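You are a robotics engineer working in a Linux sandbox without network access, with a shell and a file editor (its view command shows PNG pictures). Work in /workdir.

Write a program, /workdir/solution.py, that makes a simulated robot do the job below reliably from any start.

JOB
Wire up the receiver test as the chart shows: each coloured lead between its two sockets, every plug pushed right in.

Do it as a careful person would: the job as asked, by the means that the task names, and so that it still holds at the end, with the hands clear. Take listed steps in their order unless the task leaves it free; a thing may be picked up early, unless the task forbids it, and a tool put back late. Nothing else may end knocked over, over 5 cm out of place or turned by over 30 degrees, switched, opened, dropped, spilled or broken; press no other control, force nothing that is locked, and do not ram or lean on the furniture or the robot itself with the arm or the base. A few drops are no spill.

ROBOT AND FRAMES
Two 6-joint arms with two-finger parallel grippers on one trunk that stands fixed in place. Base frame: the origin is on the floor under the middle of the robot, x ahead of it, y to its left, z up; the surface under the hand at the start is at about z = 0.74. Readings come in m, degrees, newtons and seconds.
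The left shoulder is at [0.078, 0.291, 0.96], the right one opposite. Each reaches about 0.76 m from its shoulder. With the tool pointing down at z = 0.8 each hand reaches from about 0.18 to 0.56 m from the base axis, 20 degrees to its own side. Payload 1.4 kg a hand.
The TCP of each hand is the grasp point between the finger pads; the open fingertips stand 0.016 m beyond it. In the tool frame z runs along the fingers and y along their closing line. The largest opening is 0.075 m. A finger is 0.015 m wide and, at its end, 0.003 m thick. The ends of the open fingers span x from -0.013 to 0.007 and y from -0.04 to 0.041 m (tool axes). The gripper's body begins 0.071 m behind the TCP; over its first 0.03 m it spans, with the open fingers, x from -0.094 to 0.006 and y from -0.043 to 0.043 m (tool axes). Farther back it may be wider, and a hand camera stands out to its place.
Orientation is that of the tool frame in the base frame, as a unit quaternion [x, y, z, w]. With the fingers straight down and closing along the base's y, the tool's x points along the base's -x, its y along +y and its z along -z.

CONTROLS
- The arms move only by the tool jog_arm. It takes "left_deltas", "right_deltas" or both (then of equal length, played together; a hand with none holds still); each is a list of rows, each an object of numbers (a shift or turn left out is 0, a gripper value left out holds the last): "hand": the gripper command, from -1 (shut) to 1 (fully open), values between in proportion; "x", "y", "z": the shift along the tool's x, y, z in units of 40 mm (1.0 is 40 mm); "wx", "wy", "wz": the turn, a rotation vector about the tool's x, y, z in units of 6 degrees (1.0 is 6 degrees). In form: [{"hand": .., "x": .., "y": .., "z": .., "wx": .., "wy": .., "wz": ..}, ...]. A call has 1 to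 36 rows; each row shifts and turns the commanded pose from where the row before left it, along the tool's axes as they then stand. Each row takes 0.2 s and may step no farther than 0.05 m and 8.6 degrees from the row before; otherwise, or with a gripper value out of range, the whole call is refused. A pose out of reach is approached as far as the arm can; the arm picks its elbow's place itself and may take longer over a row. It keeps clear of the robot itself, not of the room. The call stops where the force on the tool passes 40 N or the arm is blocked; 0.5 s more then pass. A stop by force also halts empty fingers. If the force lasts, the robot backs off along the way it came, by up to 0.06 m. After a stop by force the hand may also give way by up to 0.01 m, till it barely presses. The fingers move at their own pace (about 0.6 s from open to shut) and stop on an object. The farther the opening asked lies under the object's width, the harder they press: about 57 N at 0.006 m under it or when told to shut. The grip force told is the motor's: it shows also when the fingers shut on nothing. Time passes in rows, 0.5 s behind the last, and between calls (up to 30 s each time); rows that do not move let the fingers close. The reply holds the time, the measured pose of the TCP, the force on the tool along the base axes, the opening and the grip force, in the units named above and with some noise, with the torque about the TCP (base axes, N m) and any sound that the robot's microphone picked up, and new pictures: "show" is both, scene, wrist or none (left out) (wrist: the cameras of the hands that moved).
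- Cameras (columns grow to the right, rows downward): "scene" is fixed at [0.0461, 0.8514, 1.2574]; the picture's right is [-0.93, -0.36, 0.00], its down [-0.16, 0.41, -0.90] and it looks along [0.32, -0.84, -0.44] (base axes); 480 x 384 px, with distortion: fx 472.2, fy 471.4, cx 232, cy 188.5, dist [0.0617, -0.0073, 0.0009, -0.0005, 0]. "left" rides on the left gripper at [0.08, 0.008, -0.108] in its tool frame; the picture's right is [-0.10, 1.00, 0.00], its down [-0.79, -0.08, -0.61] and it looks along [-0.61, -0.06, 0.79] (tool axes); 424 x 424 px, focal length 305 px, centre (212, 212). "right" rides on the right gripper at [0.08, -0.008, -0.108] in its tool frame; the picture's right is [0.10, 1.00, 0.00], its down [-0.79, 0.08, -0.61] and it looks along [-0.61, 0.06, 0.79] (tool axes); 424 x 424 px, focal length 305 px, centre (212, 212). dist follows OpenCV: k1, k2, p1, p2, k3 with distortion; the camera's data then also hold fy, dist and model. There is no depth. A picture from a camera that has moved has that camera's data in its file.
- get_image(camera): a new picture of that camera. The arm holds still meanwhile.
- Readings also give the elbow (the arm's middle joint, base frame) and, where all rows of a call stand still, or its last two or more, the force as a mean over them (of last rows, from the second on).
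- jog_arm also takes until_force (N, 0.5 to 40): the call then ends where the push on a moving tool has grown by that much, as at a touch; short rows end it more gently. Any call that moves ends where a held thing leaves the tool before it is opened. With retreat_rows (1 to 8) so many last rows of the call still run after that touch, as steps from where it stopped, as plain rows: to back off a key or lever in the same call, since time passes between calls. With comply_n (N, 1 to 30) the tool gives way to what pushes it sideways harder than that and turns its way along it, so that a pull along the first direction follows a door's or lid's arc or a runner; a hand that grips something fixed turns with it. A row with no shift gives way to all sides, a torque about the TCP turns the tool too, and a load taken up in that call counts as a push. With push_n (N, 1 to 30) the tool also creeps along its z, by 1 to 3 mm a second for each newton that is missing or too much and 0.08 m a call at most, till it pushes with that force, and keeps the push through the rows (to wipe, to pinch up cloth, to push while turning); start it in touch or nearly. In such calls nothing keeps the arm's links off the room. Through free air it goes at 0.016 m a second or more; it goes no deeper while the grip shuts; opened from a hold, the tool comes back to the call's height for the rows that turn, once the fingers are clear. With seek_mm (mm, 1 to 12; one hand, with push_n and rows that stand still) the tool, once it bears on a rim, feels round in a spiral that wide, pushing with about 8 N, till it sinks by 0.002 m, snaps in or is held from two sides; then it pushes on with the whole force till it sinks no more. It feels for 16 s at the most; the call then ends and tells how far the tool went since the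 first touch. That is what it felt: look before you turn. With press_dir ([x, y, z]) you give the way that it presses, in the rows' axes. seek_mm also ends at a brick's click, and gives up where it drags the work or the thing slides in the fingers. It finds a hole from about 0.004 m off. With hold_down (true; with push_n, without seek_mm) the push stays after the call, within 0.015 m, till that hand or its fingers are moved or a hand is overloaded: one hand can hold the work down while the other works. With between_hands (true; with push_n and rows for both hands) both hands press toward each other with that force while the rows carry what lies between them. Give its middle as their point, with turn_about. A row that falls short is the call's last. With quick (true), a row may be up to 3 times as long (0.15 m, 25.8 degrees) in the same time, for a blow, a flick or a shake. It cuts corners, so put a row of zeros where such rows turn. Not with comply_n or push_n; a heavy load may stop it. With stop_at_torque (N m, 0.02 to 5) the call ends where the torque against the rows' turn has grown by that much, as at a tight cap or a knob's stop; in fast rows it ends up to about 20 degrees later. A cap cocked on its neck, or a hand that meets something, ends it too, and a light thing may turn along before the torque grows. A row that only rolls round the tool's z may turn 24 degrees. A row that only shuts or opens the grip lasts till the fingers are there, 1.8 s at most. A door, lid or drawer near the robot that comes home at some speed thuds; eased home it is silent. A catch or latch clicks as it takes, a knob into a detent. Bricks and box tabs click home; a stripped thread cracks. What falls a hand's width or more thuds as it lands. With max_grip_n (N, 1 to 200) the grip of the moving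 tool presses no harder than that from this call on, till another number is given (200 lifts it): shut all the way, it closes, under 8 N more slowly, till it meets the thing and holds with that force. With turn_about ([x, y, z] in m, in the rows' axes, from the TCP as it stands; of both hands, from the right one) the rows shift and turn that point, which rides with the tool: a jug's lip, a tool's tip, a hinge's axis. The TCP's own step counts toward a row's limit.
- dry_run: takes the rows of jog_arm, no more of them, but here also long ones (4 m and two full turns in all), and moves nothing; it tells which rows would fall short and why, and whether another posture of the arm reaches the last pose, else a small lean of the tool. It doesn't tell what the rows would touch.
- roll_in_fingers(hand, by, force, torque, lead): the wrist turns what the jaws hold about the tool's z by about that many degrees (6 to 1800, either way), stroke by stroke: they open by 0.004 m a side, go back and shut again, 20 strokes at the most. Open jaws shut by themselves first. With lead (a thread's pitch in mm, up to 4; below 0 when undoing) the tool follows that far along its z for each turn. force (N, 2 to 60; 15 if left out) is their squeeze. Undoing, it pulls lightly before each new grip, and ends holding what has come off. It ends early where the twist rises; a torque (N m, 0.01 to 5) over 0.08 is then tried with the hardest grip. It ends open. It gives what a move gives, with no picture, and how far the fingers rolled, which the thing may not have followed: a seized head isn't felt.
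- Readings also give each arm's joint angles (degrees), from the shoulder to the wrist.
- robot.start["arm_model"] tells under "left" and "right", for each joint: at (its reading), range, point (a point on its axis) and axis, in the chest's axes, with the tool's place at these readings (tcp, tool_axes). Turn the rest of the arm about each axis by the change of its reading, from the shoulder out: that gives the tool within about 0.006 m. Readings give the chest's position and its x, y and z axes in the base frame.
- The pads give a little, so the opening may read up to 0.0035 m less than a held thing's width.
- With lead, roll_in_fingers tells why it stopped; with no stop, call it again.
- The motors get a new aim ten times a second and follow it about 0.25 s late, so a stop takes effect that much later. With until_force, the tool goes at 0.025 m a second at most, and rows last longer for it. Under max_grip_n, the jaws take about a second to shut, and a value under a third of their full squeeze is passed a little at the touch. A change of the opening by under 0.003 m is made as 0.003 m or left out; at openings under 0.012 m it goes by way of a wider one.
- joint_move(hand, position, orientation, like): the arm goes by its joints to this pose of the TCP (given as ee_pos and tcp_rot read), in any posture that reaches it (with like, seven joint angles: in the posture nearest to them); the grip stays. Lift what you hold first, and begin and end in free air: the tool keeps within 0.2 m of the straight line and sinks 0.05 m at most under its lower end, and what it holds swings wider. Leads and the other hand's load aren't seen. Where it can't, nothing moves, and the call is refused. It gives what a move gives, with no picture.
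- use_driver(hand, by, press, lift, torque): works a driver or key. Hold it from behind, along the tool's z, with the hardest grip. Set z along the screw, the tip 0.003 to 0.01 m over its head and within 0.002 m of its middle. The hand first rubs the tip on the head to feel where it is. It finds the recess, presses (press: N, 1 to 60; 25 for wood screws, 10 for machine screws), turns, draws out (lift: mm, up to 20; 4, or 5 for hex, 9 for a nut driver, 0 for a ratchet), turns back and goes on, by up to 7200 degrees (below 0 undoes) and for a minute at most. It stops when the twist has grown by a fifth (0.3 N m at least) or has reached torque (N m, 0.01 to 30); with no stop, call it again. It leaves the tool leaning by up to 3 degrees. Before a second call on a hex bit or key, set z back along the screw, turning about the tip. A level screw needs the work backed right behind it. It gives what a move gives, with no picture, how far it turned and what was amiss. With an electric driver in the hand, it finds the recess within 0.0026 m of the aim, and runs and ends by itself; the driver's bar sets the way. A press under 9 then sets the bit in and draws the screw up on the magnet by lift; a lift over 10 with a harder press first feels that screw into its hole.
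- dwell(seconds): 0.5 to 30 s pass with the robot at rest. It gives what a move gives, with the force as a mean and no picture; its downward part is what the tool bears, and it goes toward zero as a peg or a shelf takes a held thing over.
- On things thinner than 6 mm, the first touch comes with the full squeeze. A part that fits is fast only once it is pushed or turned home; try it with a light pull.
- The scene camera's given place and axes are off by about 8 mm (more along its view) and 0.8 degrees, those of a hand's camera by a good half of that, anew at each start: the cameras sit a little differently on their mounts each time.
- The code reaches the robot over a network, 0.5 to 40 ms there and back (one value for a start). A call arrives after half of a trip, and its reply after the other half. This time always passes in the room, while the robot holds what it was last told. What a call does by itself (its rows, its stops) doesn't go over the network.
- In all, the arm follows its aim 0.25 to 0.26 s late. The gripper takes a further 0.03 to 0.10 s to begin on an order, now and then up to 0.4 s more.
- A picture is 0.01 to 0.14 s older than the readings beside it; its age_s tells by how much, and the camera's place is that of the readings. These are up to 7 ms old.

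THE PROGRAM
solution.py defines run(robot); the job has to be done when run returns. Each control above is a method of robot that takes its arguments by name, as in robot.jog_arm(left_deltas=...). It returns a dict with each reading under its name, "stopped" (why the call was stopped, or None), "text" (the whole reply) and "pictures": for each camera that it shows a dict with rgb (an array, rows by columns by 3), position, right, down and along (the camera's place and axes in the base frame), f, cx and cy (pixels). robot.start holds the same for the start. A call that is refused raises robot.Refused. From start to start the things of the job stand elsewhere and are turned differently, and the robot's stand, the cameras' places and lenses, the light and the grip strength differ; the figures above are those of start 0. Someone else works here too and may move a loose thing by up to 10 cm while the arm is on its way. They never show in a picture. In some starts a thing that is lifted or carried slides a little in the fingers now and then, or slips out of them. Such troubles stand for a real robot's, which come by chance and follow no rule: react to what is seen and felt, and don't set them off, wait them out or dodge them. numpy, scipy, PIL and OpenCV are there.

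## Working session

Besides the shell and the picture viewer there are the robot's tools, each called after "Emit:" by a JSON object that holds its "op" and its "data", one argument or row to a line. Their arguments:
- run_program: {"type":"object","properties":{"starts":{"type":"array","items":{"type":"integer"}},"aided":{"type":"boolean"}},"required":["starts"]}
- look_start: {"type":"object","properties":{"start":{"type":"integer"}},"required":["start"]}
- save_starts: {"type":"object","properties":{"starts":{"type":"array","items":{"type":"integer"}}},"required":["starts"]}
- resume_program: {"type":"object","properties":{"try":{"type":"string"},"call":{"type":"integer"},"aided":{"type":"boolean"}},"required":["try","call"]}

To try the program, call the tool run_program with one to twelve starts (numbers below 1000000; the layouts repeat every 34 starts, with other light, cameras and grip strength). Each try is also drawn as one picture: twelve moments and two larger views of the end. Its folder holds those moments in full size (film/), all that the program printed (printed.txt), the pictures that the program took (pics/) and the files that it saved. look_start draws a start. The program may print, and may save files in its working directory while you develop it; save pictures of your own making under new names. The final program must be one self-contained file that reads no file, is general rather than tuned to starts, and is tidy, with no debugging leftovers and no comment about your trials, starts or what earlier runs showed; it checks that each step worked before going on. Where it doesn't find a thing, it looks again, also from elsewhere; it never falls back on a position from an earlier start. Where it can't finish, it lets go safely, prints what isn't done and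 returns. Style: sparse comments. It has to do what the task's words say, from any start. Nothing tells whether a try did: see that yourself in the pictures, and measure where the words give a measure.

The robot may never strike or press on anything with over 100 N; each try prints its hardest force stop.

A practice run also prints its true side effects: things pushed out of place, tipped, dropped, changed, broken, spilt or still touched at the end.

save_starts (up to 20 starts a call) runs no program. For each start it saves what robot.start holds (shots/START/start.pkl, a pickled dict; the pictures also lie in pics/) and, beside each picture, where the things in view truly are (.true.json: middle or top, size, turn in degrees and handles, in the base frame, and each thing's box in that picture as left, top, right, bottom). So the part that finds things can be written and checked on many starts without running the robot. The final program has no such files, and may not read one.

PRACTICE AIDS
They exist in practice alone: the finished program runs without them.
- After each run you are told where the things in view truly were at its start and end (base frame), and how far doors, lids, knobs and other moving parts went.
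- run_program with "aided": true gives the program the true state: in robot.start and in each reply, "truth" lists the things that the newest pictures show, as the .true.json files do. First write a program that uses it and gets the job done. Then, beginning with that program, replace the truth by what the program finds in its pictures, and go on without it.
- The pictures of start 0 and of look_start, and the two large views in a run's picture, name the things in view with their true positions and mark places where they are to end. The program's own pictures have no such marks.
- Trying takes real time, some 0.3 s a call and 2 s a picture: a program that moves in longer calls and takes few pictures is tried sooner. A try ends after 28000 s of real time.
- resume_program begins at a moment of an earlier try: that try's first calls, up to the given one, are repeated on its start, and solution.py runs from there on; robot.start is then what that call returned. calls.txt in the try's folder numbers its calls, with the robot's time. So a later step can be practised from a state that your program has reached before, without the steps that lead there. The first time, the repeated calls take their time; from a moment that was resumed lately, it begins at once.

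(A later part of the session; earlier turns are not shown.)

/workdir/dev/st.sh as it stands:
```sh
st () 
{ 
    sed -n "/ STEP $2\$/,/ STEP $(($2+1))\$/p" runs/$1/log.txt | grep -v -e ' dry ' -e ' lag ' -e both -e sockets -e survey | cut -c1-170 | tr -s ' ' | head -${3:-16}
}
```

```bash
cd /workdir && cat src/j_job.py
```

```text
Plug = namedtuple('Plug', 'colour T')
INSERTING = (grip(38, -0.0085), grip(34, -0.0075), grip(30, -0.0085))
OUTLOOKS = ((-0.11, 0.155, 0.16, 0), (-0.12, 0.23, 0.17, 0), (-0.1, 0.1, 0.15, 5), (-0.16, 0.2, 0.18, 0))
SHIFTING = [grip(pitch, tip) for pitch in (38, 30, 20, 10, 0, -12) for tip in (-0.004, 0.003, -0.009, 0.009)]


class Bench:
    def __init__(self, robot):
        self.arms = [Arm(robot, 'left'), Arm(robot, 'right')]
        self.wiring, self.order, self.loose, self.seated = {}, [], [], {}
        self.home, self.pushes, self.tries, self.moves = set(), Counter(), Counter(), Counter()

    def stand_at(self, x, y, z, pitch, **how):
        """Takes the left hand to a place in the base frame, and the right one opposite."""
        move_both({arm: [inv(arm.board) @ hand_pose([x, y * arm.sign, z], pitch)] for arm in self.arms}, **how)

    def park(self):
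        self.stand_at(0.29, 0.31, 0.95, 20)

    def find_board(self):
        move_both({arm: [raised(arm.read, 0.98)] for arm in self.arms})
        found = {}
        for y, z, pitch in ((0.13, 0.94, 37), (0.2, 0.99, 30), (0.11, 0.92, 46), (0.25, 0.95, 38)):
            self.stand_at(0.31, y, z, pitch, look=True)
            for arm in self.arms:
                view = arm.picture()
                board, camera = search_board(view), view.T
                if arm.mount is None:
                    arm.mount = find_mount(view, inv(arm.read) @ camera)
                if board is not None and arm.mount is not None:
                    found[arm] = inv(board) @ camera @ inv(arm.mount), arm.q
                trace('search', arm.side, board is not None, arm.mount is not None, view=view)
            if len(found) == 2 and all(np.array_equal(q, arm.q) for arm, (_, q) in found.items()):
                break
        else:
            raise Setback('the instruments were not found')
        boards = [arm.read @ inv(tool) for arm, (tool, _) in found.items()]
        x, y, _ = np.mean(boards, 0)[:3, 3]
        for arm, (tool, _) in found.items():
            arm.board = pose([x, y, MAT_HEIGHT], turn('z', np.mean([heading(board) for board in boards])))
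            arm.learn(tool)
        self.stand_at(0.235, 0.16, 0.95, -16, look=True)
        for arm in self.arms:
            arm.find_base()

    def read_chart(self):
        """Looks at the chart from several places until two readings agree."""
        readings = []
        for y, yaw, pitch in itertools.product((0.1, 0.14), (0, -14, 14), (64, 70)):
            move_both({arm: [hand_pose([-0.05, y * arm.sign, 0.21], pitch, yaw)] for arm in self.arms}, look=True)
            for arm in self.arms:
                view = arm.picture()
                wiring = chart_wiring(view)
                trace('chart', arm.side, wiring, view=view)
                if wiring and wiring in readings:
                    self.wiring = wiring
                    return
                readings.append(wiring)
        raise Setback('the chart could not be read')

    def open_sockets(self, colour):
        return [socket for socket in self.wiring[colour] if socket not in self.seated]

    def lead_of(self, socket):
        return next(colour for colour, sockets in self.wiring.items() if socket in sockets)

    def plugs(self, colour):
        return [plug for plug in self.loose if plug.colour == colour]

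    def check_sockets(self, view, evidence):
        for colour, sockets in self.wiring.items():
            for socket in sockets:
                if view.fixed and view.sees(view.project(SOCKETS[socket] - [[0, 0, 0], [0.04, 0, 0]]), 10).all():
                    evidence.setdefault(socket, []).append(plug_in_socket(view, colour, socket))
        for socket, sightings in evidence.items():
            fit, _ = max(sightings, key=lambda sighting: sighting[0].sure)
            if fit.sure > SURELY_IN:
                self.seated[socket] = fit.T
            else:
                self.seated.pop(socket, None)

    def find_loose(self, views):
        """Notes the plugs on the mat; tells whether all are accounted for beyond doubt."""
        sightings = []
        for view in views:
            for T in self.seated.values():
                draw_plug(view.hidden, view, T, grown=0.002)
            for colour in filter(self.open_sockets, self.wiring):
                sightings += [(sure - abs(T[1, 3] - view.T[1, 3]) - 0.5 * (not view.fixed), Plug(colour, T))
                              for sure, T in lying_plugs(view, colour)]
        self.loose, doubts = [], False
        for sure, plug in sorted(sightings, key=lambda s: -s[0]):
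            known = self.plugs(plug.colour)
            if (sure > 2.9 and len(known) < len(self.open_sockets(plug.colour))
                    and not any(same_plug(plug.T, other.T) for other in known)):
                self.loose.append(plug)
                doubts = sure < 3.4
        trace('survey', doubts, *['%s %.0f,%.0f,%.0f' % (p.colour[:3], *p.T[:2, 3] * 1000, heading(p.T)) for p in sorted(self.loose, key=lambda p: -p.T[1, 3])])
        return len(self.loose) + len(self.seated) == 12 and not doubts

    def survey(self):
        """Looks at the sockets and the mat, from more places if plugs are missing."""
        views, evidence = [], {}
        for x, y, z, pitch in OUTLOOKS:
            move_both({arm: [hand_pose([x, y * arm.sign, z], pitch)] for arm in self.arms}, look=True)
            for arm in self.arms:
                view = arm.look()
                self.check_sockets(view, evidence)
                views.append(view)
            trace('sockets', *['%d:%.2f/%.1f' % (k, e[-1][0].sure, e[-1][1] * 1000) for k, e in sorted(evidence.items())])
            doubted = {socket for socket, sightings in evidence.items()
                       if all(fit.sure <= SURELY_IN or proud > 0.0055 for fit, proud in sightings)} & self.home
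            if self.find_loose(views) and not doubted and (self.loose or len(evidence) == 12):
                break
        self.home -= doubted
        self.park()

    def obstacles(self, plug):
        """Points on the other plugs and the near part of their cords."""
        body = itertools.product(np.linspace(PLUG_REAR, PLUG_FRONT, 8), (-PLUG_HALF, PLUG_HALF), (-0.003, PLUG_HALF))
        sleeve = itertools.product(np.arange(-0.03, PLUG_REAR, 0.004), (-0.003, 0.003), [0.002])
        cord = itertools.product(np.arange(-0.06, -0.03, 0.004), [0], [0.002])
        points, others = [*body, *sleeve, *cord], [other.T for other in self.loose] + list(self.seated.values())
        return np.vstack([place(T, points) for T in others if T is not plug.T] + [np.ones(3)])

    def outward(self, colour):
        """Sorts the leads from the middle outward: by their sockets, then by where their plugs lie."""
        lying = np.mean([plug.T[1, 3] for plug in self.plugs(colour)] or 0)
        return 5 * abs(SOCKET_Y[list(self.wiring[colour])].mean()) + abs(lying) - 0.1 * lying

    def shade(self, y, colours):
        """How far a plug at y would lie under the cords of these leads, once they are plugged in."""
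        spans = [SOCKET_Y[list(self.wiring[colour])] for colour in colours]
        return sum(np.maximum(0, np.minimum(y - span.min(), span.max() - y) + ELBOW_ROOM) for span in spans)

    def crowding(self, y, colour):
        return sum(np.maximum(0, ELBOW_ROOM - np.abs(y - plug.T[1, 3])) for plug in self.loose if plug.colour != colour)

    def stubborn(self, plug):
        """Every few tries, a plug is tried with the other arm and without regard for room."""
        return self.tries[plug.colour] % 4 == 3

    def arms_for(self, plug, y):
        middle = (plug.T[1, 3] + y) / 2
        return sorted(self.arms, key=lambda arm: -arm.sign * (middle + arm.board[1, 3]), reverse=self.stubborn(plug))

    def can_pick(self, arm, plug, goal):
        roomy = self.stubborn(plug) or finger_room(goal, self.obstacles(plug)).min() > PLUG_HALF - 0.001
        way_down = [shifted(goal, [-0.003, 0, z]) for z in (0.085, 0.05, 0.034, 0.017, -0.002)]
        return roomy and clears_boxes(goal) and arm.reaches(way_down)

    def way_in(self, plug, T, socket):
        """An arm and a grip that take a plug from T into the socket, or None."""
        for hold, arm in itertools.product(INSERTING, self.arms_for(plug, SOCKET_Y[socket])):
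            goals = [pose(SOCKETS[socket] + d) @ hold for d in ([TOUCHING - 0.004, 0, 0.03], [HOME + 0.005, 0, 0])]
            if self.can_pick(arm, plug, T @ hold) and arm.reaches(goals, PUSH_FORCE + 2):
                return arm, hold
        return None

    def shift(self, plug, spot):
        """Lays a plug at another spot of the mat; tells whether an arm could reach both."""
        for hold, arm in itertools.product(SHIFTING, self.arms_for(plug, spot[1, 3])):
            rests = [spot @ pose([0, 0, 0.0004 * tilt], turn('y', -tilt)) @ hold for tilt in (0, 8, 16)]
            rest = next(filter(clears_boxes, rests), rests[0])
            if self.can_pick(arm, plug, plug.T @ hold) and self.can_pick(arm, plug, rest):
                trace('SHIFT', plug.colour, np.round(plug.T[:2, 3] * 1000), round(heading(plug.T)), np.round(spot[:2, 3] * 1000), round(heading(spot)), arm.side, 'p%.0f' % np.degrees(np.arcsin(hold[0, 2])))
                self.handle(arm, plug, hold, lay, rest)
                return True
        return False

    def spots(self, plug, y, socket):
        """Free spots at y from which a plug can be taken to its socket; beside another plug it is best set ahead."""
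        others = [other for other in self.loose if other is not plug]
        close = any(0.01 < abs(other.T[1, 3] - y) < 0.03 and other.colour != plug.colour for other in others)
        straight = [(x, 0) for x in ((-0.04, -0.062) if close else (-0.062, -0.05, -0.039))]
        for x, yaw in straight + [(-0.036, 28), (-0.036, -28)]:
            spot = pose([x, y, REST_Z], turn('z', yaw))
            free = all(apart(spot, other.T) > 0.015 for other in others)
            if free and self.way_in(plug, shifted(spot, [-0.005, 0, 0]), socket):
                yield spot

    def other_spots(self, plug, socket):
        """Where to lay a plug that cannot go in from where it is: in line with it, else nearer its socket."""
        now = plug.T[1, 3]
        near = np.clip(now, SOCKET_Y[socket] - 0.1, SOCKET_Y[socket] + 0.1)
        steps = np.sign(SOCKET_Y[socket] - now) * np.array([0, 0.012, -0.012, 0.028, -0.028, 0.05])
        for y in dict.fromkeys(np.clip(np.r_[now + steps[:3], near + steps], -0.305, 0.305)):
            yield from (spot for spot in self.spots(plug, y, socket) if distance(spot, plug.T) > 0.008)

    def make_room(self, colour):
        """Moves a plug of this lead from under where the earlier leads will hang; tells whether it did."""
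        plugs = sorted(self.plugs(colour), key=lambda plug: plug.T[1, 3])
        earlier = self.order[:self.order.index(colour)]
        self.moves[colour] += 1
        now = np.array([plug.T[1, 3] for plug in plugs])
        ys = np.r_[now, np.arange(-0.32, 0.321, 0.002)]
        pairs = np.stack(np.meshgrid(ys, ys), -1).reshape(-1, 2)
        width = pairs[:, 1] - pairs[:, 0]
        strain = np.clip(width, ELBOW_ROOM, 0.12) - width
        pinch = np.c_[self.shade(pairs, earlier), self.crowding(pairs, colour), strain]
        effort = np.abs(pairs - now) + 0.05 * (pairs != now)
        pair = pairs[((pinch ** 2).sum(1) / 0.0006 + effort.sum(1)).argmin()]
        k = int(pair[1] > now[1] or pair[0] == now[0])
        socket = self.wiring[colour][1 - k]
        return pair[k] != now[k] and any(self.shift(plugs[k], spot) for spot in self.spots(plugs[k], pair[k], socket))

    def next_plug(self, colour):
        plugs, sockets = sorted(self.plugs(colour), key=lambda plug: -plug.T[1, 3]), self.open_sockets(colour)
        if len(plugs) < 2:
            return plugs[0], min(sockets, key=lambda socket: abs(SOCKET_Y[socket] - plugs[0].T[1, 3]))

        def strain(k, j):
            pull = (SOCKET_Y[sockets[j]] - plugs[1 - k].T[1, 3]) * (1 - 2 * k)
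            return max(0, pull - 0.1) + 0.03 * (k != j) + (pull < 0.025)

        k, j = min(itertools.product((0, 1), (0, 1)), key=lambda kj: strain(*kj))
        return plugs[k], sockets[j]

    def handle(self, arm, plug, hold, action, goal):
        """Picks a loose plug and lays or seats it; if that fails, it is laid back."""
        pick(arm, plug, hold, self.obstacles(plug))
        try:
            return action(arm, plug.colour, goal)
        except Setback:
            if arm.holding:
                lay(arm, plug.colour, shifted(plug.T @ hold, [0, 0, 0.003]))
            raise

    def leave_in(self, arm, socket, snapped):
        self.seated[socket] = pose(SOCKETS[socket] + [HOME, 0, 0])
        if snapped:
            self.home.add(socket)
        let_go(arm, look=not snapped)
        if not snapped:
            view = arm.look()
            fit, proud = plug_in_socket(view, self.lead_of(socket), socket)
            self.seated[socket] = fit.T
            if self.pushes[socket] > 1 and fit.sure > SURELY_IN and proud < 0.002:
                self.home.add(socket)
            trace('inspect', socket, np.round([proud * 1000, fit.sure], 2), draw=(view, fit.T))

    def push_again(self, socket):
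        plug = Plug(self.lead_of(socket), self.seated[socket])
        self.pushes[socket] += 1
        arm, hold = self.way_in(plug, plug.T, socket) or (self.arms_for(plug, SOCKET_Y[socket])[0], INSERTING[0])
        trace('AGAIN', socket, arm.side)
        pick(arm, plug, hold, self.obstacles(plug))
        self.leave_in(arm, socket, push_home(arm, plug.colour, socket, *pin_tip(arm, plug.colour, socket))[0])

    def bring_in(self, colour):
        """Seats a plug of this lead, or first lays it where it can be taken for that."""
        plug, socket = self.next_plug(colour)
        self.tries[colour] += 1
        way = self.tries[colour] % 4 and self.way_in(plug, plug.T, socket)
        if way:
            arm, hold = way
            trace('SEAT', plug.colour, np.round(plug.T[:2, 3] * 1000), round(heading(plug.T)), socket, arm.side, 'p%.0f' % np.degrees(np.arcsin(hold[0, 2])))
            self.leave_in(arm, socket, self.handle(arm, plug, hold, seat, socket))
            self.tries.clear()
        elif not any(self.shift(plug, spot) for spot in self.other_spots(plug, socket)):
            raise Setback('no arm reaches the %s plug' % colour)

    def prepare(self, colour, later):
        """Clears the mat under where this lead will hang; tells whether a plug was moved."""
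        for other in later:
            under = [self.shade(plug.T[1, 3], [colour]) > 0.008 for plug in self.plugs(other)]
            if len(under) == 2 and any(under) and self.moves[other] < 4 and self.make_room(other):
                return True
        return False

    def step(self):
        """Does the next thing; tells whether there was one."""
        for socket in self.seated:
            if socket not in self.home and self.pushes[socket] < 6:
                self.push_again(socket)
                return True
        todo = [colour for colour in self.order if self.plugs(colour) and self.tries[colour] < 12]
        if not todo:
            return False
        colour, *later = todo
        if len(self.open_sockets(colour)) < 2 or not self.prepare(colour, later):
            self.bring_in(colour)
        return True

    def recover(self):
        """Lets go and lifts any hand that is still down."""
        for arm in self.arms:
            for last in (False, False, True):
                try:
                    if arm.tool()[2, 3] < TRAVEL_Z - 0.01 or arm.holding:
                        let_go(arm)
                except Setback:
                    if last:
                        raise

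    def work(self):
        self.find_board()
        self.read_chart()
        idle = bumps = 0
        for _ in range(100):
            self.survey()
            self.order = self.order or sorted(self.wiring, key=self.outward)
            trace('STEP', bench=self)
            if len(self.home) == 12:
                return
            try:
                idle = 0 if self.step() else idle + 1
            except Setback as setback:
                trace('SETBACK', setback)
                print('Planning anew: %s.' % setback)
                bumps += 'force' in str(setback)
                self.recover()
            if idle > 2 or bumps > 3:
                return


def run(robot):
    bench = Bench(robot)
    try:
        bench.work()
    except (Setback, robot.Refused) as setback:
        print('Stopped: %s.' % setback)
    bench.park()
    for socket in sorted(set(range(12)) - bench.home):
        print('Not done: socket %d from the left has %s.'
              % (socket + 1, 'a plug that may not be right in' if socket in bench.seated else 'no plug'))
    print('%d of 12 plugs are pushed home.' % len(bench.home))
```

```bash
cd /workdir && cat src/a_geo.py src/g_arm.py dev/trace.py
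```

```text
"""Wires up the receiver test.

Board frame: origin on the mat under the middle of the socket row, x into the panels, y to the left, z up.
Plug frame: origin in the middle of the plug, x towards the pin.
"""
import copy
import itertools
import re
from collections import Counter, namedtuple

import cv2
import numpy as np
from scipy.ndimage import map_coordinates
from scipy.spatial.transform import Rotation

MAT_HEIGHT = 0.75
SOCKET_Z, SOCKET_RADIUS = 0.052, 0.007
SOCKET_Y = np.array([0.232, 0.192, 0.144, 0.104, 0.064, 0.024, -0.024, -0.064, -0.104, -0.144, -0.192, -0.232])
BOX_Y, BOX_TOP = (0.252, 0.084, -0.084, -0.252), 0.088
BOX_TINTS = np.array([[-0.28, 0.36], [-0.04, 0.08], [-0.15, -0.15], [0.24, -0.12]])
FINGER = np.array([[-46, 2.2, -30], [-16.5, 0, 1.8], [-4.3, 0, 15.3], [6.7, 0, 16], [6.7, 2.6, 16], [6.5, 7.6, -10.6],
                   [6.7, 19.6, -40]]) / 1000
PLUG_HALF, PLUG_REAR, PLUG_FRONT, PIN_TIP = 0.0057, -0.0178, 0.0131, 0.029
REST_Z = 0.0072
LEAD_TINTS = {'red': (1.04, -0.1), 'yellow': (0.2, -1.12), 'green': (-0.69, -0.5), 'blue': (-0.41, 0.54)}
INKS = {'red': (0.72, 0.33, 0.32), 'black': (0.27, 0.27, 0.27), 'yellow': (0.85, 0.73, 0.39),
        'green': (0.34, 0.59, 0.41), 'blue': (0.32, 0.44, 0.71), 'white': (0.75, 0.75, 0.75)}
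LYING = (0.003, 0.003, 1e-5, 1e-4, 1e-4, 0.15)
STIFFNESS = np.array([80, 80, 80, 10, 10, 10])
SLACK = np.radians([0.2, 0.45, 0.4, 0.4, 0.38, 0.27])
ROW_KEYS, ROW_UNITS = ('x', 'y', 'z', 'wx', 'wy', 'wz'), np.repeat([0.04, np.radians(6)], 3)
CAMERA, CAMERA_ROOM = (0.08, 0, -0.108), 0.028
BASE_FRONT, BASE_TOP = 0.165, 0.85
PUSH_FORCE = 22
SURELY_IN = 0.75
WIDEST, RELEASE, ELBOW_ROOM = 0.075, 0.018, 0.025
TRAVEL_Z, CARRY_Z = 0.105, 0.09
STANDOFF, TOUCHING, HOME = -0.046, -0.029, -0.013


def turn(axis, degrees):
    return Rotation.from_euler(axis, degrees, degrees=True).as_matrix()


def rotvec(R):
    return Rotation.from_matrix(R).as_rotvec()


def pose(p, R=np.eye(3)):
    T = np.eye(4)
    T[:3, :3], T[:3, 3] = R, p
    return T


def place(T, X):
    return np.asarray(X) @ T[:3, :3].T + T[:3, 3]


def shifted(T, d):
    return pose(d) @ T


def about(pivot, step):
    """The motion that turns by step[3:] about the pivot and shifts by step[:3]."""
    R = Rotation.from_rotvec(step[3:]).as_matrix()
    return pose(pivot - R @ pivot + step[:3], R)


def unit(v):
    return v / np.linalg.norm(v, axis=-1, keepdims=True)


def upright(M):
    u, _, vt = np.linalg.svd(M)
    return u @ vt


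def heading(T):
    return np.degrees(np.arctan2(T[1, 0], T[0, 0]))


def distance(a, b):
    return np.linalg.norm(a[:3, 3] - b[:3, 3])


def hand_pose(p, pitch, yaw=0.0):
    """Fingers down, leaning forward by pitch."""
    return pose(p, turn('z', yaw) @ turn('y', 180 - pitch))


inv = np.linalg.inv


class Setback(Exception):
    """A step did not work; the hand lets go and the job is planned anew."""


def off_base(T, front=BASE_FRONT):
    """A pose, moved ahead as far as it takes to keep a low hand camera off the robot's own base."""
    x, _, z = place(T, CAMERA)
    return shifted(T, [max(0, front + CAMERA_ROOM - x), 0, 0]) if T[2, 3] < 0.9 and z < T[2, 3] + 0.1 else T


class Arm:
    """Moves one hand in the board frame, correcting its readings by what its camera sees of the panels."""

    def __init__(self, robot, side):
        self.robot, self.side, self.sign = robot, side, 1 if side == 'left' else -1
        chest = pose(robot.start['chest position'], upright(np.array(robot.start['chest axes']).T))
        self.chain = Chain(robot.start['arm_model'][side], chest)
        self.take(robot.start)
        self.aim = self.read
        self.board, self.offsets, self.error, self.mount = np.eye(4), np.zeros(6), np.zeros(6), None
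        self.sag, self.lead, self.drift, self.held, self.lost = np.zeros(6), np.zeros(6), np.zeros(2), None, False
        self.base_edge = np.array([-1.0, 0, 0])
        self.spread = np.diag(np.square([0.03, 0.03, 0.06] + [0.035] * 6))

    def take(self, reply):
        self.reply, self.gap = reply, reply[self.side + '_finger_gap']
        self.holding = 0.008 < self.gap < 0.0135 and reply[self.side + '_finger_force'] > 12
        self.read = pose(reply[self.side + '_ee_pos'], Rotation.from_quat(reply[self.side + '_tcp_rot']).as_matrix())
        self.q = self.chain.solve(self.read, np.radians(reply[self.side + '_joint angles'])[Chain.JOINTS])

    def tool(self):
        T = self.chain.forward(self.q + self.offsets)[0]
        return inv(self.board) @ about(T[:3, 3], self.error) @ T

    def joints(self, tool):
        T = off_base(self.board @ tool, place(self.board, self.base_edge)[0] + 0.002)
        return self.chain.solve(about(T[:3, 3], -self.error) @ T, self.q + self.offsets) - self.offsets

    def learn(self, tool):
        """Updates the board's place and the joints' offsets from the tool's true pose; the rest is a local error."""
        for update in (True, False):
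            true, (T, J) = self.board @ tool, self.chain.forward(self.q + self.offsets)
            self.error = np.r_[true[:3, 3] - T[:3, 3], rotvec(true[:3, :3] @ T[:3, :3].T)]
            if update:
                x, y, _ = true[:3, 3] - self.board[:3, 3]
                H = np.c_[[[-1, 0, y], [0, -1, -x], [0, 0, 0], [0, 0, 0], [0, 0, 0], [0, 0, -1]], J]
                gain = self.spread @ H.T @ inv(H @ self.spread @ H.T + np.diag(np.square([0.005] * 3 + [0.02] * 3)))
                step, self.spread = gain @ self.error, self.spread - gain @ H @ self.spread
                self.board = about(self.board[:3, 3], np.r_[step[:2], 0, 0, 0, step[2]]) @ self.board
                self.offsets = self.offsets + step[3:]

    def rows(self, poses, step=0.04, spin=8.0):
        rows, at = [], self.aim
        for goal in poses:
            shift, twist = goal[:3, 3] - at[:3, 3], rotvec(at[:3, :3].T @ goal[:3, :3])
            n = int(max(np.linalg.norm(shift) / step, np.degrees(np.linalg.norm(twist)) / spin)) + 1
            for k in range(n):
                R = at[:3, :3] @ Rotation.from_rotvec(twist * k / n).as_matrix()
                rows.append(dict(zip(ROW_KEYS, (np.r_[shift @ R, twist] / ROW_UNITS / n).tolist())))
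            at = goal
        return rows

    def follow(self, rows, short):
        """Keeps track of the commanded pose; short is how far, in metres and degrees, the last row fell short."""
        for k, row in enumerate(rows, 1):
            step = np.array([row.get(key, 0) for key in ROW_KEYS]) * ROW_UNITS
            if k == len(rows) and short:
                length = np.linalg.norm(step[:3]) + 0.1 * np.linalg.norm(step[3:])
                step *= 1 - min(1, (float(short[0]) + 0.1 * np.radians(float(short[1]))) / (length + 1e-9))
            self.aim = self.aim @ about(np.zeros(3), step)

    def command(self, q, push=0.0):
        """The pose to ask for so that the soft joints stand at q while the held plug is pushed towards the panels."""
        if push:
            T, J = self.chain.forward(q + self.offsets)
            force = self.board[:3, 0] * push
            lever = np.zeros(3) if self.held is None else T[:3, :3] @ place(self.held, [PIN_TIP, 0, 0])
            q = q + J.T @ np.r_[force, np.cross(lever, force)] / STIFFNESS
        return off_base(self.chain.forward(q + self.sag)[0])

    def path(self, goals):
        qs = [self.q] + [self.joints(goal) for goal in goals]
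        self.lead = np.clip(qs[-1] - qs[-2], -SLACK, SLACK)
        return [self.command(q) for q in qs[1:-1] + [qs[-1] + self.lead]]

    def reaches(self, goals, push=0.0):
        qs = [self.joints(goal) for goal in goals]
        for q, goal in zip(qs, goals):
            true = self.chain.forward(q + self.offsets)[0][:3, 3] + self.error[:3]
            cramped = not np.allclose(self.command(q), self.chain.forward(q + self.sag)[0])
            if cramped or np.linalg.norm(true - (self.board @ goal)[:3, 3]) > 0.001:
                return False
        poses = [self.command(q) for q in qs] + [self.command(qs[-1], push)]
        try:
            reply = self.robot.dry_run(**{self.side + '_deltas': self.rows(poses, 1, 170)})
        except self.robot.Refused:
            return False
        trace('dry', self.side, np.round(goals[-1][:3, 3] * 1000), reply['text'].replace('\n', ' ')[:260])
        return 'every row is in reach' in reply['text']

    def drive(self, poses, step=0.04, opening=None, look=False, still=0):
        """Runs through commanded poses; tells why it ended early, if it did."""
        rows = self.rows(poses, step) + [{} for _ in range(still)]
        if opening is not None:
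            rows[0]['hand'] = 2 * opening / WIDEST - 1
        return play({self: rows}, look)

    def note_sag(self):
        """Learns from a move that ended in free air how far the joints trail their command."""
        lag = self.chain.solve(self.aim, self.q) - self.sag - self.lead - self.q
        if self.lost or np.abs(lag).max() > 0.05:
            self.aim, self.lost = self.chain.forward(self.q + self.sag + self.lead)[0], False
            trace('RESYNC', self.side, np.round(np.degrees(lag), 1))
        else:
            self.sag = self.sag + 0.4 * np.clip(lag, -0.03, 0.03)
        trace('   lag', self.side, np.round(np.degrees(lag), 2), np.round(np.degrees(self.sag), 2))

    def move(self, *goals, free=True, **how):
        hitch = self.drive(self.path(goals), **how)
        trace('move', self.side, np.round(goals[-1][:3, 3] * 1000), 'off', np.round((self.tool() - goals[-1])[:3, 3] * 1000, 1), hitch)
        if hitch:
            raise Setback(hitch)
        if free:
            self.note_sag()
            if distance(self.tool(), goals[-1]) > 0.018:
                raise Setback('the hand is held up by something')

    def settle(self, goal, allowed):
        """Nudges the joints through their friction until the tool is within the allowed distances of the goal."""
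        spent = 0
        for _ in range(3):
            tool = self.tool()
            miss = goal[:3, 3] - tool[:3, 3]
            spent += np.linalg.norm(miss)
            if np.linalg.norm(miss / allowed) < 1 or spent > 0.012:
                return
            weights = np.r_[np.min(allowed) / np.array(allowed), 0.05, 0.05, 0.05]
            A = self.chain.forward(self.q)[1] * weights[:, None]
            b = np.r_[miss, rotvec(goal[:3, :3] @ tool[:3, :3].T)] * weights
            dq = np.linalg.solve(A.T @ A + 1e-4 * np.eye(6), A.T @ b)
            aim = self.chain.solve(self.aim, self.q) - self.sag
            lead = np.maximum((aim - self.q) * np.sign(dq), 0.7 * SLACK) * np.sign(dq)
            matters = np.abs(dq) * np.linalg.norm(A, axis=0) > 0.0002
            self.drive([self.command(np.where(matters, self.q + dq + lead, aim))])
            trace('  settle', np.round((self.tool() - goal)[:3, 3] * 1000, 1))

    def picture(self):
        pictures = self.reply.get('pictures') or {}
        view = View(pictures.pop(self.side, None) or self.robot.get_image(camera=self.side)['pictures'][self.side])
        view.gap = self.gap
        return view

    def look(self, learn=True, within=1.0):
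        """A picture, placed in the board frame."""
        view, tool = self.picture(), self.tool()
        view.T = tool @ self.mount
        view.hidden = finger_mask(view, tool, self.gap)
        board = track_board(view, np.eye(4))
        view.fixed = board is not None and np.linalg.norm(place(board, tool[:3, 3]) - tool[:3, 3]) < within
        if view.fixed:
            view.T = inv(board) @ view.T
        view.tool, view.shares = view.T @ inv(self.mount), colour_shares(view)
        trace('look', self.side, view.fixed, np.round((view.tool - tool)[:3, 3] * 1000, 1), np.round(np.degrees(rotvec(view.tool[:3, :3] @ tool[:3, :3].T)), 1), view=view)
        if view.fixed and learn:
            self.learn(view.tool)
        return view

    def find_base(self):
        """Places the front edge of the robot's own base on the board, by a picture from above it."""
        view = self.look().seen_from(inv(self.board))
        xs, ys = BASE_FRONT + np.arange(-0.032, 0.032, 0.0005), view.T[1, 3] + np.linspace(-0.04, 0.04, 17)
        shade = view.lookup(view.log, view.project(np.stack(np.meshgrid(xs, ys, BASE_TOP), -1)[:, :, 0]))
        changes = np.linalg.norm(np.median(shade[:, 4:] - shade[:, :-4], 0), axis=-1) > 0.15
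        x = xs[changes.argmax() + 4] if changes.any() else BASE_FRONT + 0.01
        self.base_edge = place(inv(self.board), [x, ys.mean(), BASE_TOP])
        trace('base', self.side, round(x * 1000, 1), changes.any(), edge=self.base_edge)


def play(moves, look=False):
    """Plays each arm's rows so that they end together; tells why they ended early, if they did."""
    robot, count = next(iter(moves)).robot, max(map(len, moves.values()))
    for first in range(0, count, 36):
        last = min(first + 36, count)
        batch = {arm: ([{}] * (count - len(rows)) + rows)[first:last] for arm, rows in moves.items()}
        reply = robot.jog_arm(**{arm.side + '_deltas': rows for arm, rows in batch.items()},
                              show='wrist' if look and last == count else 'none')
        shorts = re.findall(r'(\w+) hand out of reach.*?row (\d+).*?short by ([\d.]+) m and ([\d.]+)', reply['text'])
        played = min([int(row) for _, row, _, _ in shorts] + [36])
        hitch = reply['stopped'] or ('a pose is out of reach' if 'hand out of reach' in reply['text'] else None)
        for arm, rows in batch.items():
            arm.take(reply)
            arm.follow(rows[:played], next((short[2:] for short in shorts if short[0] == arm.side), None))
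            arm.aim, arm.lost = arm.read if reply['stopped'] else arm.aim, arm.lost or bool(hitch)
        if hitch:
            return hitch
    return None


def move_both(goals, **how):
    hitch = play({arm: arm.rows(arm.path(poses)) for arm, poses in goals.items()}, **how)
    trace('both', hitch)
    for arm in goals if not hitch else ():
        arm.note_sag()


import os, pickle, time, traceback
np.set_printoptions(precision=4, suppress=True, linewidth=200)
_T = dict(f=open('log.txt', 'w'), n=0, robot=None, t=0, calls=0, truth=[], t0=time.time(), steps=0)
def trace(*a, view=None, truth=None, draw=None, bench=None, edge=None):
    a = list(a)
    if edge is not None and _T.get('B') is not None: a += ['true x', round(place(_T['B'], edge)[0] * 1000, 1)]
    if view is not None:
        _T['n'] += 1; view.n = _T['n']; os.makedirs('views', exist_ok=True); a.append('#%d' % view.n)
        pickle.dump(dict(f=view.f, rgb=cv2.imencode('.png', view.rgb)[1], T=view.T, tool=getattr(view, 'tool', None), gap=view.gap, truth=_T['truth']), open('views/%03d.pkl' % view.n, 'wb'))
    if draw is not None:
        pickle.dump(draw[1], open('views/%03d.T' % draw[0].n, 'wb'))
    if truth is not None and _T['truth'] and _T.get('B') is not None:
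        arm, colour, T = truth
        c = [(place(inv(_T['B']), t['centre']), t) for t in _T['truth'] if t['name'].startswith(colour + ' banana')]
        if c:
            p, t = min(c, key=lambda c: np.linalg.norm(c[0] - T[:3, 3])); a += ['| true-est', np.round((p - T[:3, 3]) * 1000, 1), t.get('tilt')]
    if bench is not None:
        _T['steps'] += 1
        pickle.dump(dict(seated=bench.seated, home=bench.home, wiring=bench.wiring, order=bench.order, arms=[{k: getattr(m, k) for k in ('board', 'offsets', 'error', 'mount', 'spread', 'sag', 'drift', 'aim', 'base_edge')} for m in bench.arms], start=_T['start'], B=_T.get('B')), open('state%02d.pkl' % _T['steps'], 'wb'))
        a.append(_T['steps'])
        if _T['steps'] > MAX_STEPS: raise KeyboardInterrupt
    print('%4d %6.1f' % (_T['calls'], _T['t']), *a, file=_T['f'], flush=True)
class _Robot:
    def __init__(s, r): s.r = r; s.start = dict(r.start); s.Refused = r.Refused
    def __getattr__(s, k):
        def f(**kw):
            r = getattr(s.r, k)(**kw); _T['calls'] += 1; _T['t'] = r.get('time', _T['t'])
            if r.get('truth'): _T['truth'] = r['truth']
            if r.get('stopped'): trace('STOPPED', r['stopped'])
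            for l in r['text'].split('\n'):
                if l.startswith('heard') or (k != 'dry_run' and 'reach' in l): trace('TEXT', l)
            return r
        return f
def _board(T):
    V0 = dict(red=(.304, .246), yellow=(.194, .136), black=(.084, .026), blue=(-.026, -.084), green=(-.136, -.194), white=(-.246, -.304)); P, V = [], []
    for c, v in V0.items():
        t = sorted({tuple(t['centre']) for t in T if t['name'] == c + ' banana plug'}, key=lambda t: -t[1])
        if len(t) == 2: P += t; V += v
    if len(P) < 4: return None
    a = np.polyfit(V, np.array(P)[:, :2], 1); u = a[0] / np.linalg.norm(a[0]); n = np.array([u[1], -u[0]])
    return pose(np.r_[a[1] + 0.063 * n, 0.749], turn('z', np.degrees(np.arctan2(n[1], n[0]))))
_rng = np.random.default_rng()
def _troubles():
    global carry, push, refit_held
    _refit = refit_held
    def refit_held(view, colour, held):
        held = _refit(view, colour, held)
        if _rng.random() < TILT:
            a = _rng.uniform(5, 10) * _rng.choice([1, 1, -1]); trace('TILT%+.0f' % a)
            held = held @ about(np.array([PIN_TIP, 0, 0]), np.radians([0, 0, 0, 0, a, 0]))
        return held
    _carry, _push = carry, push
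    def carry(arm, colour, goal):
        if _rng.random() < DROPS:
            t = _rng.random(); a = raised(arm.tool(), CARRY_Z); b = raised(goal, CARRY_Z)
            arm.move(a, shifted(a, t * (b - a)[:3, 3]), step=0.025); trace('DROP', round(t, 2))
            arm.drive([], opening=0.03, still=2); arm.drive([], opening=0, still=1)
        return _carry(arm, colour, goal)
    def push(arm, hole, tip, most, rock, nod):
        global PUSH_FORCE
        if rock < 1.2 and JAM and tip[0] < 0.0075 and _rng.random() < JAM:
            def c(x, force, pitch):
                plug = hole @ about([0.006, 0, 0], np.radians([0, 0, 0, 0, pitch, 0])) @ pose([x, *tip[1:]])
                return arm.command(arm.joints(plug @ inv(arm.held)), force)
            p = _rng.choice([-7, 7]); x = TOUCHING + _rng.uniform(0.003, 0.008); trace('JAM', p)
            arm.drive([c(x, 6, 0), c(x, 8, 0), c(x, 8, p / 2), c(x, 8, p), c(x, 12, p), c(x, 12, p), c(x, 0, p), c(x - 0.006, -3, p), c(x - 0.01, -4, p)], look=True, still=1)
            arm.reply['stopped'] = 'jam'
            return False
        if rock < 1.2: _T['weak'] = _rng.random() < WEAK
        if _T['weak']:
            trace('WEAK'); return press(arm, [arm.command(arm.q, f) for f in (4, 8, 11, 11, 8, 2)])
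        return _push(arm, hole, tip, most, rock, nod)
_run = run
def run(robot):
    r = _Robot(robot); _troubles()
    if RESUME:
        S = pickle.loads(RESUME); r.start.update(S['start']); _T['B'] = S['B']
        def restore(b):
            b.seated, b.wiring, b.home, b.order = S['seated'], S['wiring'], S['home'], S.get('order', [])
            for m, d in zip(b.arms, S['arms']): m.__dict__.update(d)
        Bench.find_board = restore; Bench.read_chart = lambda b: None
    else:
        _T['B'] = _board(r.start.get('truth') or [])
    _T['start'] = {k: r.start[k] for k in ('arm_model', 'chest position', 'chest axes')}
    try: _run(r)
    except KeyboardInterrupt: print('step limit')
    except Exception: trace(traceback.format_exc()); print(traceback.format_exc()[-500:])
    if _T['truth'] and _T.get('B') is not None: trace('FINAL', *['%s%s' % (t['name'][:3], np.round(place(inv(_T['B']), t['centre']) * 1000).astype(int).tolist()) for t in _T['truth'] if 'banana' in t['name']])
    trace('END real %.0f s' % (time.time() - _T['t0']))
```

```bash
cd /workdir && sed -n '/^def peck/,/^class /p' runs/036_start324/solution.py | head -120; . dev/st.sh; st 038_start324 6 60 | cut -c1-250
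```

```text
def peck(arm, tool_at):
    """Draws back, brings the pin to the panel with every joint turning one way, and presses lightly."""
    touch = arm.joints(tool_at(TOUCHING + 0.002))
    way = (touch - arm.joints(tool_at(TOUCHING - 0.008))) / 0.01
    lead = SLACK * np.sign(way)
    back = arm.command(touch - np.sign(way) * np.maximum(0.01 * np.abs(way), 0.014) - lead)
    near, there = (arm.command(touch + d * way + lead) for d in (-0.005, 0))
    firm = [arm.command(touch + lead, 3), arm.command(touch + 0.003 * way + lead, 7)]
    return press(arm, [back, back, near, near, there, there] + firm, still=1)


def push(arm, hole, tip, most, rock):
    """Pushes the plug in, rocks it so that it cannot bind, and eases off again within one call."""
    def command(x, force, pitch=0.0, yaw=0.0):
        plug = hole @ about([0.006, 0, 0], np.radians([0, 0, 0, 0, pitch, yaw])) @ pose([x, *tip[1:]])
        return arm.command(arm.joints(plug @ inv(arm.held)), force)

    poses = [command(min(HOME, TOUCHING + force / 750), force) for force in (10, 14, 18, most)]
    poses += [command(HOME, most, rock * np.sin(2 * a), rock * np.sin(a)) for a in np.linspace(0, 2 * np.pi, 13)]
    poses += [command(HOME, force) for force in (17, 12, 7, 2)]
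    trace('push', most, rock, round(np.linalg.norm((poses[4] - command(HOME, 0))[:3, 3]), 3), round(np.degrees(np.linalg.norm(rotvec(poses[4][:3, :3] @ command(HOME, 0)[:3, :3].T))), 1))
    return press(arm, poses)


def pin_tip(arm, colour, socket):
    """A picture, the socket's pose in it, and where the held plug's pin ends from the socket's mouth."""
    if not arm.holding:
        raise Setback('the %s plug slipped out' % colour)
    view = arm.look(learn=False)
    hole = socket_pose(view, socket)
    tip = place(inv(hole) @ view.tool @ arm.held, [PIN_TIP, 0, 0])
    trace('tip', np.round(tip * 1000, 1), 'drift', np.round(arm.drift * 1000, 1), np.round(np.degrees(rotvec((inv(hole) @ view.tool @ arm.held)[:3, :3])), 1), truth=(arm, colour, view.tool @ arm.held), draw=(view, view.tool @ arm.held))
    return view, hole, tip


def push_home(arm, colour, socket, view, hole, tip):
    """Pushes while the pin goes on in; tells whether it snapped, and how deep it is."""
    first = tip[0]
    for most, rock in ((PUSH_FORCE - 1.5, 1.0), (PUSH_FORCE, 1.4), (PUSH_FORCE, 2.0)):
        arm.learn(view.tool)
        if push(arm, hole, tip, most, rock):
            return True, HOME - TOUCHING
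        view, hole, tip = pin_tip(arm, colour, socket)
        if arm.reply['stopped'] or tip[0] < min(first + 0.002, 0.006):
            break
    return False, tip[0]


def seat(arm, colour, socket):
    """Pecks until the pin is in, then pushes; after each miss the picture and the places tried guide the next peck."""
    view = carry(arm, colour, pose(SOCKETS[socket] + [STANDOFF, 0, 0]) @ inv(arm.held))
    hole, arm.held = socket_pose(view, socket), refit_held(view, colour, arm.held)
    steps = np.arange(-24, 25) * 0.00025
    grid = np.stack(np.meshgrid(steps, steps), -1)
    belief, target = (1 + ((grid / [0.001, 0.0016]) ** 2).sum(-1)) ** -2.5, np.zeros(2)

    def tool_at(x):
        return hole @ pose([x, *(target - arm.drift)]) @ inv(arm.held)

    for attempt in range(10):
        if peck(arm, tool_at):
            return True
        if arm.reply['stopped']:
            break
        view, hole, tip = pin_tip(arm, colour, socket)
        if tip[0] > 0.002 and np.linalg.norm(tip[1:]) < 0.006:
            error = arm.board, arm.offsets, arm.error
            snapped, depth = push_home(arm, colour, socket, view, hole, tip)
            if depth > 0.006:
                return snapped
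            arm.board, arm.offsets, arm.error = error
        sight = place(hole, tip) - view.T[:3, 3]
        slide = -0.7 * np.clip(tip[0], -0.002, 0.004) * sight / sight[0]
        arm.held = shifted(arm.held, slide @ view.tool[:3, :3] * [1, 0, 1])
        tip = tip + slide
        arm.drift = arm.drift + max(1 / (attempt + 1.2), 0.5) * (tip[1:] - target)
        if np.linalg.norm(arm.drift) > 0.014:
            break
        belief = belief * (1 - 0.9 * np.exp(-(np.linalg.norm(grid - tip[1:], axis=-1) / 0.0013) ** 4))
        target = grid.reshape(-1, 2)[cv2.GaussianBlur(belief, (0, 0), 3).argmax()]
    arm.drift = np.zeros(2)
    arm.move(shifted(arm.tool(), [-0.012, 0, 0]), step=0.01, free=False, look=True)
    view, hole, tip = pin_tip(arm, colour, socket)
    box_came_along = tip[0] > -0.005
    if box_came_along:
        return push_home(arm, colour, socket, view, hole, tip)[0]
    arm.move(shifted(arm.tool(), [-0.01, 0, 0]), step=0.01)
    raise Setback('the %s plug found no hole' % colour)


Plug = namedtuple('Plug', 'colour T')
INSERTING = (grip(38, -0.0085), grip(34, -0.0075), grip(30, -0.0085))
OUTLOOKS = ((-0.11, 0.155, 0.16, 0), (-0.12, 0.23, 0.17, 0), (-0.1, 0.1, 0.15, 5), (-0.16, 0.2, 0.18, 0))
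SHIFTING = [grip(pitch, tip) for pitch in (38, 30, 20, 10, 0, -12) for tip in (-0.004, 0.003, -0.009, 0.009)]


class Bench:
 92 130.5 STEP 6
 94 130.5 SEAT yellow [-62. 135.] 0 4 left p38
 95 132.1 move left [-79. 137. 71.] off [ 0.7 -2.3 1.6] None
 95 132.1 look left True [-2.9 2.1 0.2] [ 0.4 0.8 -0.1] #47
 95 132.1 recheck [-2.1 0.8 -0. ]
 95 132.1 plug [-62.2 136. 5.7] [-0. 0. 0.4] [0.62 0.94 0.09] [-0. 0.8 -1.5] | true-est [-0.8 -0.1 1.3] 90
 96 133.2 move left [-80. 138. 36.] off [-0.8 0.2 -0.4] None
 96 133.2 look left True [ 1.1 -1. 0.2] [-0.1 -0.3 -0.1] #48
 96 133.2 plug [-62.2 135.9 5.9] [-0. -0. -0.5] [0.8 0.87 0.09] [ 0. -0.1 0.1] | true-est [-0.9 -0. 1.1] 90
 97 134.2 move left [-79. 138. 19.] off [ 0.5 -1.6 0.1] None
 98 135.1 look left True [ 0.1 0.1 -0.3] [-0. -0. 0.1] #49
 98 135.1 gripped 0.011 14, 10 [ 0.4 0. -0.5] | true-est [-0.9 -0.3 1.1] 90
 99 137.7 move left [-63. 64. 65.] off [1.6 0.1 1.7] None
 99 137.7 look left True [-0.1 0.7 -0.6] [0.2 0.2 0.1] #50
 99 137.7 held [ 0. -0. 0.8] [0.5 0.75 0.15] | true-est [-0.7 -0. 1. ] 90
 99 137.7 TILT+9
 100 140.4 look left True [-3.1 -2.6 -1.3] [-0. 0.3 -0.7] #51
 100 140.4 tip [-1.3 -3.4 -2.1] drift [0. 0.] [ 0.5 0.4 -0.9] | true-est [-0.6 -0.4 -4.1] 99
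 101 143.1 look left True [-3. -2.7 -1.3] [ 0. 0.5 -0.6] #52
 101 143.1 tip [ 3.2 -0.1 0.3] drift [-2.9 -1.8] [-0.1 0. -0.6] | true-est [-1.3 -0.4 -3.3] 99
 101 143.1 push 20.5 1.0 0
 102 147.9 look left True [ 0. -0.2 1.3] [-0. -0. 0.4] #53
 102 147.9 tip [ 5. -0.3 -1.7] drift [-2.9 -1.8] [ 0.7 1.4 -0.8] | true-est [-0.4 -0. -3. ] 101
 102 147.9 push 21 1.4 6
 103 155.4 look left True [-0.4 0.1 0.1] [ 0. -0.1 0.1] #54
 103 155.4 tip [ 5.5 -0.3 -3.6] drift [-2.9 -1.8] [ 0.7 0.9 -0.8] | true-est [-0.8 -0. -1.9] 104
 103 155.4 push 22 2.0 9
 104 163.1 look left True [-0.4 0.3 -0.1] [-0.1 -0. -0. ] #55
 104 163.1 tip [ 5.4 -0.3 -4.7] drift [-2.9 -1.8] [ 1. 1. -0.8] | true-est [-0.8 -0.1 -1.8] 106
 105 164.5 move left [-54. 64. 53.] off [ 5.8 -2.7 0.8] None
 105 164.5 FREE?
 105 164.5 look left True [ 3.2 3.4 -1.2] [ 0.1 -0.4 -0.2] #56
 105 164.5 tip [ 4.6 0.3 -4.1] drift [-2.9 -1.8] [ 0.6 -0.1 -0.3] | true-est [-1.4 0.4 -1.8] 106
 108 167.6 move left [-48. 62. 105.] off [-0.2 0.5 -1. ] None
 108 167.6 look left True [2.9 2.3 0.1] [ 0.1 -0.3 -0.2] #57
 108 167.6 inspect 4 [9.17 0.27]
 109 169.8 look left True [ 2.3 -3. -0.3] [-0.3 -0.6 1. ] #58
 109 169.8 look right True [-0.8 -1.4 -0.3] [-0.1 0. 0.1] #59
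 110 173.3 look left True [-1. -0.5 0.1] [-0.3 0.1 0.2] #60
 110 173.3 look right True [-0.2 1. 0.6] [ 0.1 0.1 -0. ] #61
 111 179.0 look left True [-1.4 2.9 0.3] [ 0.4 0.1 -0.8] #62
 111 179.0 look right True [-0.6 -0.9 -1.4] [ 0.2 0.3 -0.4] #63
 112 187.2 look left True [ 2.6 -2.2 0.6] [-0.2 -0.1 0.5] #64
 112 187.2 look right True [0.1 0.4 0.8] [-0.3 -0.5 0.6] #65
 113 197.1 STEP 7
```

```bash
cd /workdir && (dev/sm.sh '035_*' 1; dev/sm.sh '036_*' 1; dev/sm.sh '03[012]_*' 1) | grep -E '^==|P t|STOPPED|AGAIN|SETBACK' | cut -c1-200 | awk '/^==/{h=$2;next}{print h,$0}'
```

```text
035_start312 8@121 SEAT green -58 -187 -41 5 R p38 g(0,1) t-1 t6 P snap SETBACK the hand is held up by something s8
035_start314 13@199 SEAT blue -55 -95 43 8 R p38 g(0,-2) HELD[-0.0, -2.4]None t-1 t0 t0 t0 t0 t0 t0 t4 P t9 P t10 P t11 i4.15 s? s4
035_start314 14@224 AGAIN 8 R g(0,0) t9 P snap s4
035_start314 18@288 SEAT white -61 -299 -36 9 R p38 nofix#150 nofix#151 g(-1,-1) t6 P t9 P snap s0 s0 s0
035_start317 15@228 SEAT blue -38 -99 36 8 R p38 g(4,1) SETBACK the fingers did not close well on the blue plug s5
035_start318 8@114 SEAT green -58 -188 -40 5 R p38 g(-1,0) t8 P t10 P snap s8
035_start318 17@243 SEAT white -60 -299 -38 9 R p38 nofix#120 nofix#121 g(0,-1) t7 P t11 P snap s0 s0 s0
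035_start319 12@177 SEAT blue -42 -113 6 11 R p38 g(0,0) t-1 t6 P t15 P snap s? s5
035_start320 15@222 SEAT red -61 304 22 3 L p38 nofix#110 nofix#111 g(0,0) HELD[0.0, 2.3]None t4 P t11 P snap s2
035_start321 12@175 SEAT blue -45 -113 5 11 R p38 g(0,-2) t-2 t0 t6 P t15 P snap s? s5
035_start323 13@195 AGAIN 2 L g(0,0) t9 P t9 P STOPPED stopped in row 19 (left hand): the arm was blocked; the commanded pose is n t9 i1.9 s5
035_start323 14@210 AGAIN 2 L g(2,-1) t16 P t16 P t16 P t16 i0.63 s5
035_start323 16@243 AGAIN 2 L g(1,-1) t9 P t10 P STOPPED stopped in row 13 (left hand): the arm was blocked; the commanded pose is n t9 i-1.04 s4
035_start323 18@271 SEAT red -62 303 22 3 L p38 nofix#138 g(0,1) t3 P t9 P t9 P snap s2
036_start324 17@254 SETBACK no arm reaches the white plug s2
036_start324 18@276 SETBACK no arm reaches the white plug s2
036_start324 19@298 SEAT white -41 -256 -9 10 L p38 g(0,0) t-3 t4 P t9 P t10 P t11 i5.34 s1
036_start324 20@315 AGAIN 10 R g(0,0) t11 P snap s1
036_start325 5@75 SEAT yellow -62 136 3 4 L p38 g(4,0) SETBACK the fingers did not close well on the yellow plug s12
036_start325 16@251 SEAT red -61 303 22 3 L p38 nofix#129 g(0,-1) t3 P t10 P t11 P snap s2
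036_start327 17@252 SEAT white -61 -299 -35 9 R p38 nofix#125 nofix#126 g(-1,-2) t-3 t4 P t11 P snap s0 s0 s0
036_start329 13@204 SEAT blue -54 -101 41 8 R p38 g(0,0) t3 P t11 P snap s4
036_start330 5@77 SEAT yellow -63 136 1 4 L p38 g(-1,-1) t-1 t0 t0 t4 P t12 P t15 P snap s11
036_start330 17@267 SEAT white -61 -299 -36 9 R p38 nofix#131 nofix#132 g(0,-1) t3 P t10 P snap s0 s0 s0
036_start331 5@75 SEAT yellow -63 136 3 4 R p38 g(0,2) HELD[0.0, 2.6]None t3 P t6 P t6 P t7 i7.68 s11
036_start331 6@91 AGAIN 4 R g(0,-2) t8 P snap s11
036_start332 16@238 SEAT white -63 -256 -4 10 R p38 g(0,0) HELD[0.0, 6.0]None t1 t-3 t2 t0 t-3 t2 t-3 t2 t1 t0 t-9 SETBACK the white plug found no hole s2
036_start333 5@72 SEAT yellow -63 136 2 4 L p38 g(1,1) t-2 t-1 t5 P t13 P snap s11
030_start174 19@286 SETBACK no arm reaches the white plug s2
030_start174 20@310 SETBACK no arm reaches the white plug s2
030_start181 18@287 SETBACK no arm reaches the red plug s? s3
030_start181 19@290 SETBACK no arm reaches the red plug s? s3
030_start181 20@293 SHIFT red -60 303 22 -39 204 0 L p38 <left hand out of reach, appr> SETBACK a pose is out of reach s3
030_start181 21@304 SETBACK no arm reaches the red plug s3
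030_start181 22@306 SEAT red -61 303 22 3 L p30 <left hand out of reach, appr> SETBACK a pose is out of reach s? s3
030_start181 23@316 SETBACK no arm reaches the red plug s3
030_start181 26@351 SEAT white -60 -299 -35 9 R p38 nofix#190 SETBACK the white plug is not where it was s1
031_start154 14@209 SEAT blue -46 -95 40 8 R p38 g(1,0) t-2 t0 t0 t0 t5 P t11 P t12 P t13 i3.8 s4
031_start154 15@229 AGAIN 8 R g(0,-2) t12 P snap s4
032_start166 12@180 SEAT blue -42 -111 6 11 R p38 g(0,-1) DROP <heard: thud> SETBACK the blue plug slipped out s5 s6
032_start166 13@196 SEAT blue -55 -97 27 8 R p38 g(1,-1) DROP SETBACK the blue plug slipped out s6
032_start166 18@274 AGAIN 3 L g(1,1) t13 WEAK t13 WEAK t13 WEAK t13 i3.35 s2
032_start166 19@291 AGAIN 3 L g(-1,-1) t13 P snap s2
032_start166 21@322 SEAT white -60 -299 -36 9 R p38 nofix#161 nofix#162 g(-2,-2) t2 P t9 P snap s0 s0 s0
032_start177 8@124 SEAT green -44 -136 -4 7 R p38 g(-2,0) DROP SETBACK the green plug slipped out s10
032_start177 19@286 SEAT white -59 -299 -37 9 R p38 nofix#141 nofix#142 g(-2,0) DROP SETBACK the white plug slipped out s1
032_start177 20@301 SETBACK no arm reaches the white plug s1
032_start190 4@56 SHIFT blue -60 -30 22 -62 -88 0 R p38 g(0,0) DROP SETBACK the blue plug slipped out s12
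032_start190 8@120 SEAT green -64 -136 -1 7 R p38 g(-1,0) DROP SETBACK the green plug slipped out s10
032_start190 9@135 SETBACK no arm reaches the green plug s10
032_start195 10@148 SEAT black -56 93 -31 2 R p38 g(1,-1) DROP SETBACK the black plug slipped out s7
032_start195 11@164 SEAT black -38 112 -25 2 L p38 g(0,1) t-2 t-1 t0 t4 P t11 P t13 P snap s6
032_start200 2@22 SHIFT black -61 31 -21 -62 88 0 L p38 g(0,0) DROP SETBACK the black plug slipped out s11 s12
032_start200 12@177 SHIFT white -64 -246 -1 -62 -256 0 R p38 g(1,-1) DROP SETBACK the white plug slipped out s6
032_start200 14@211 SEAT blue -44 -112 6 11 R p38 g(-2,-1) DROP SETBACK the blue plug slipped out s6
032_start208 1@7 SHIFT black -63 84 0 -40 112 0 L p30 g(-1,-1) DROP SETBACK the black plug slipped out s12
032_start208 3@42 SHIFT black -61 31 -19 -39 88 0 L p38 g(-1,-2) DROP <heard: thud> SETBACK the black plug slipped out s11 s12
032_start208 13@204 SEAT black -43 116 -9 1 L p38 g(-1,0) DROP SETBACK the black plug slipped out s7 s8
032_start208 15@234 SEAT black -39 92 -25 2 L p38 g(0,-1) DROP SETBACK the black plug slipped out s7
032_start208 18@282 SEAT blue -40 -106 8 11 R p38 g(-1,0) DROP SETBACK the blue plug slipped out s6
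032_start208 22@340 SEAT red -39 244 7 0 L p38 g(1,1) DROP SETBACK the red plug slipped out s4
032_start208 26@405 SEAT white -60 -299 -35 9 R p38 nofix#185 nofix#186 g(0,-1) DROP SETBACK the white plug slipped out s1
032_start208 27@420 SETBACK no arm reaches the white plug s1
032_start208 29@475 AGAIN 9 R g(1,-1) t11 P snap s0 s0 s0
```

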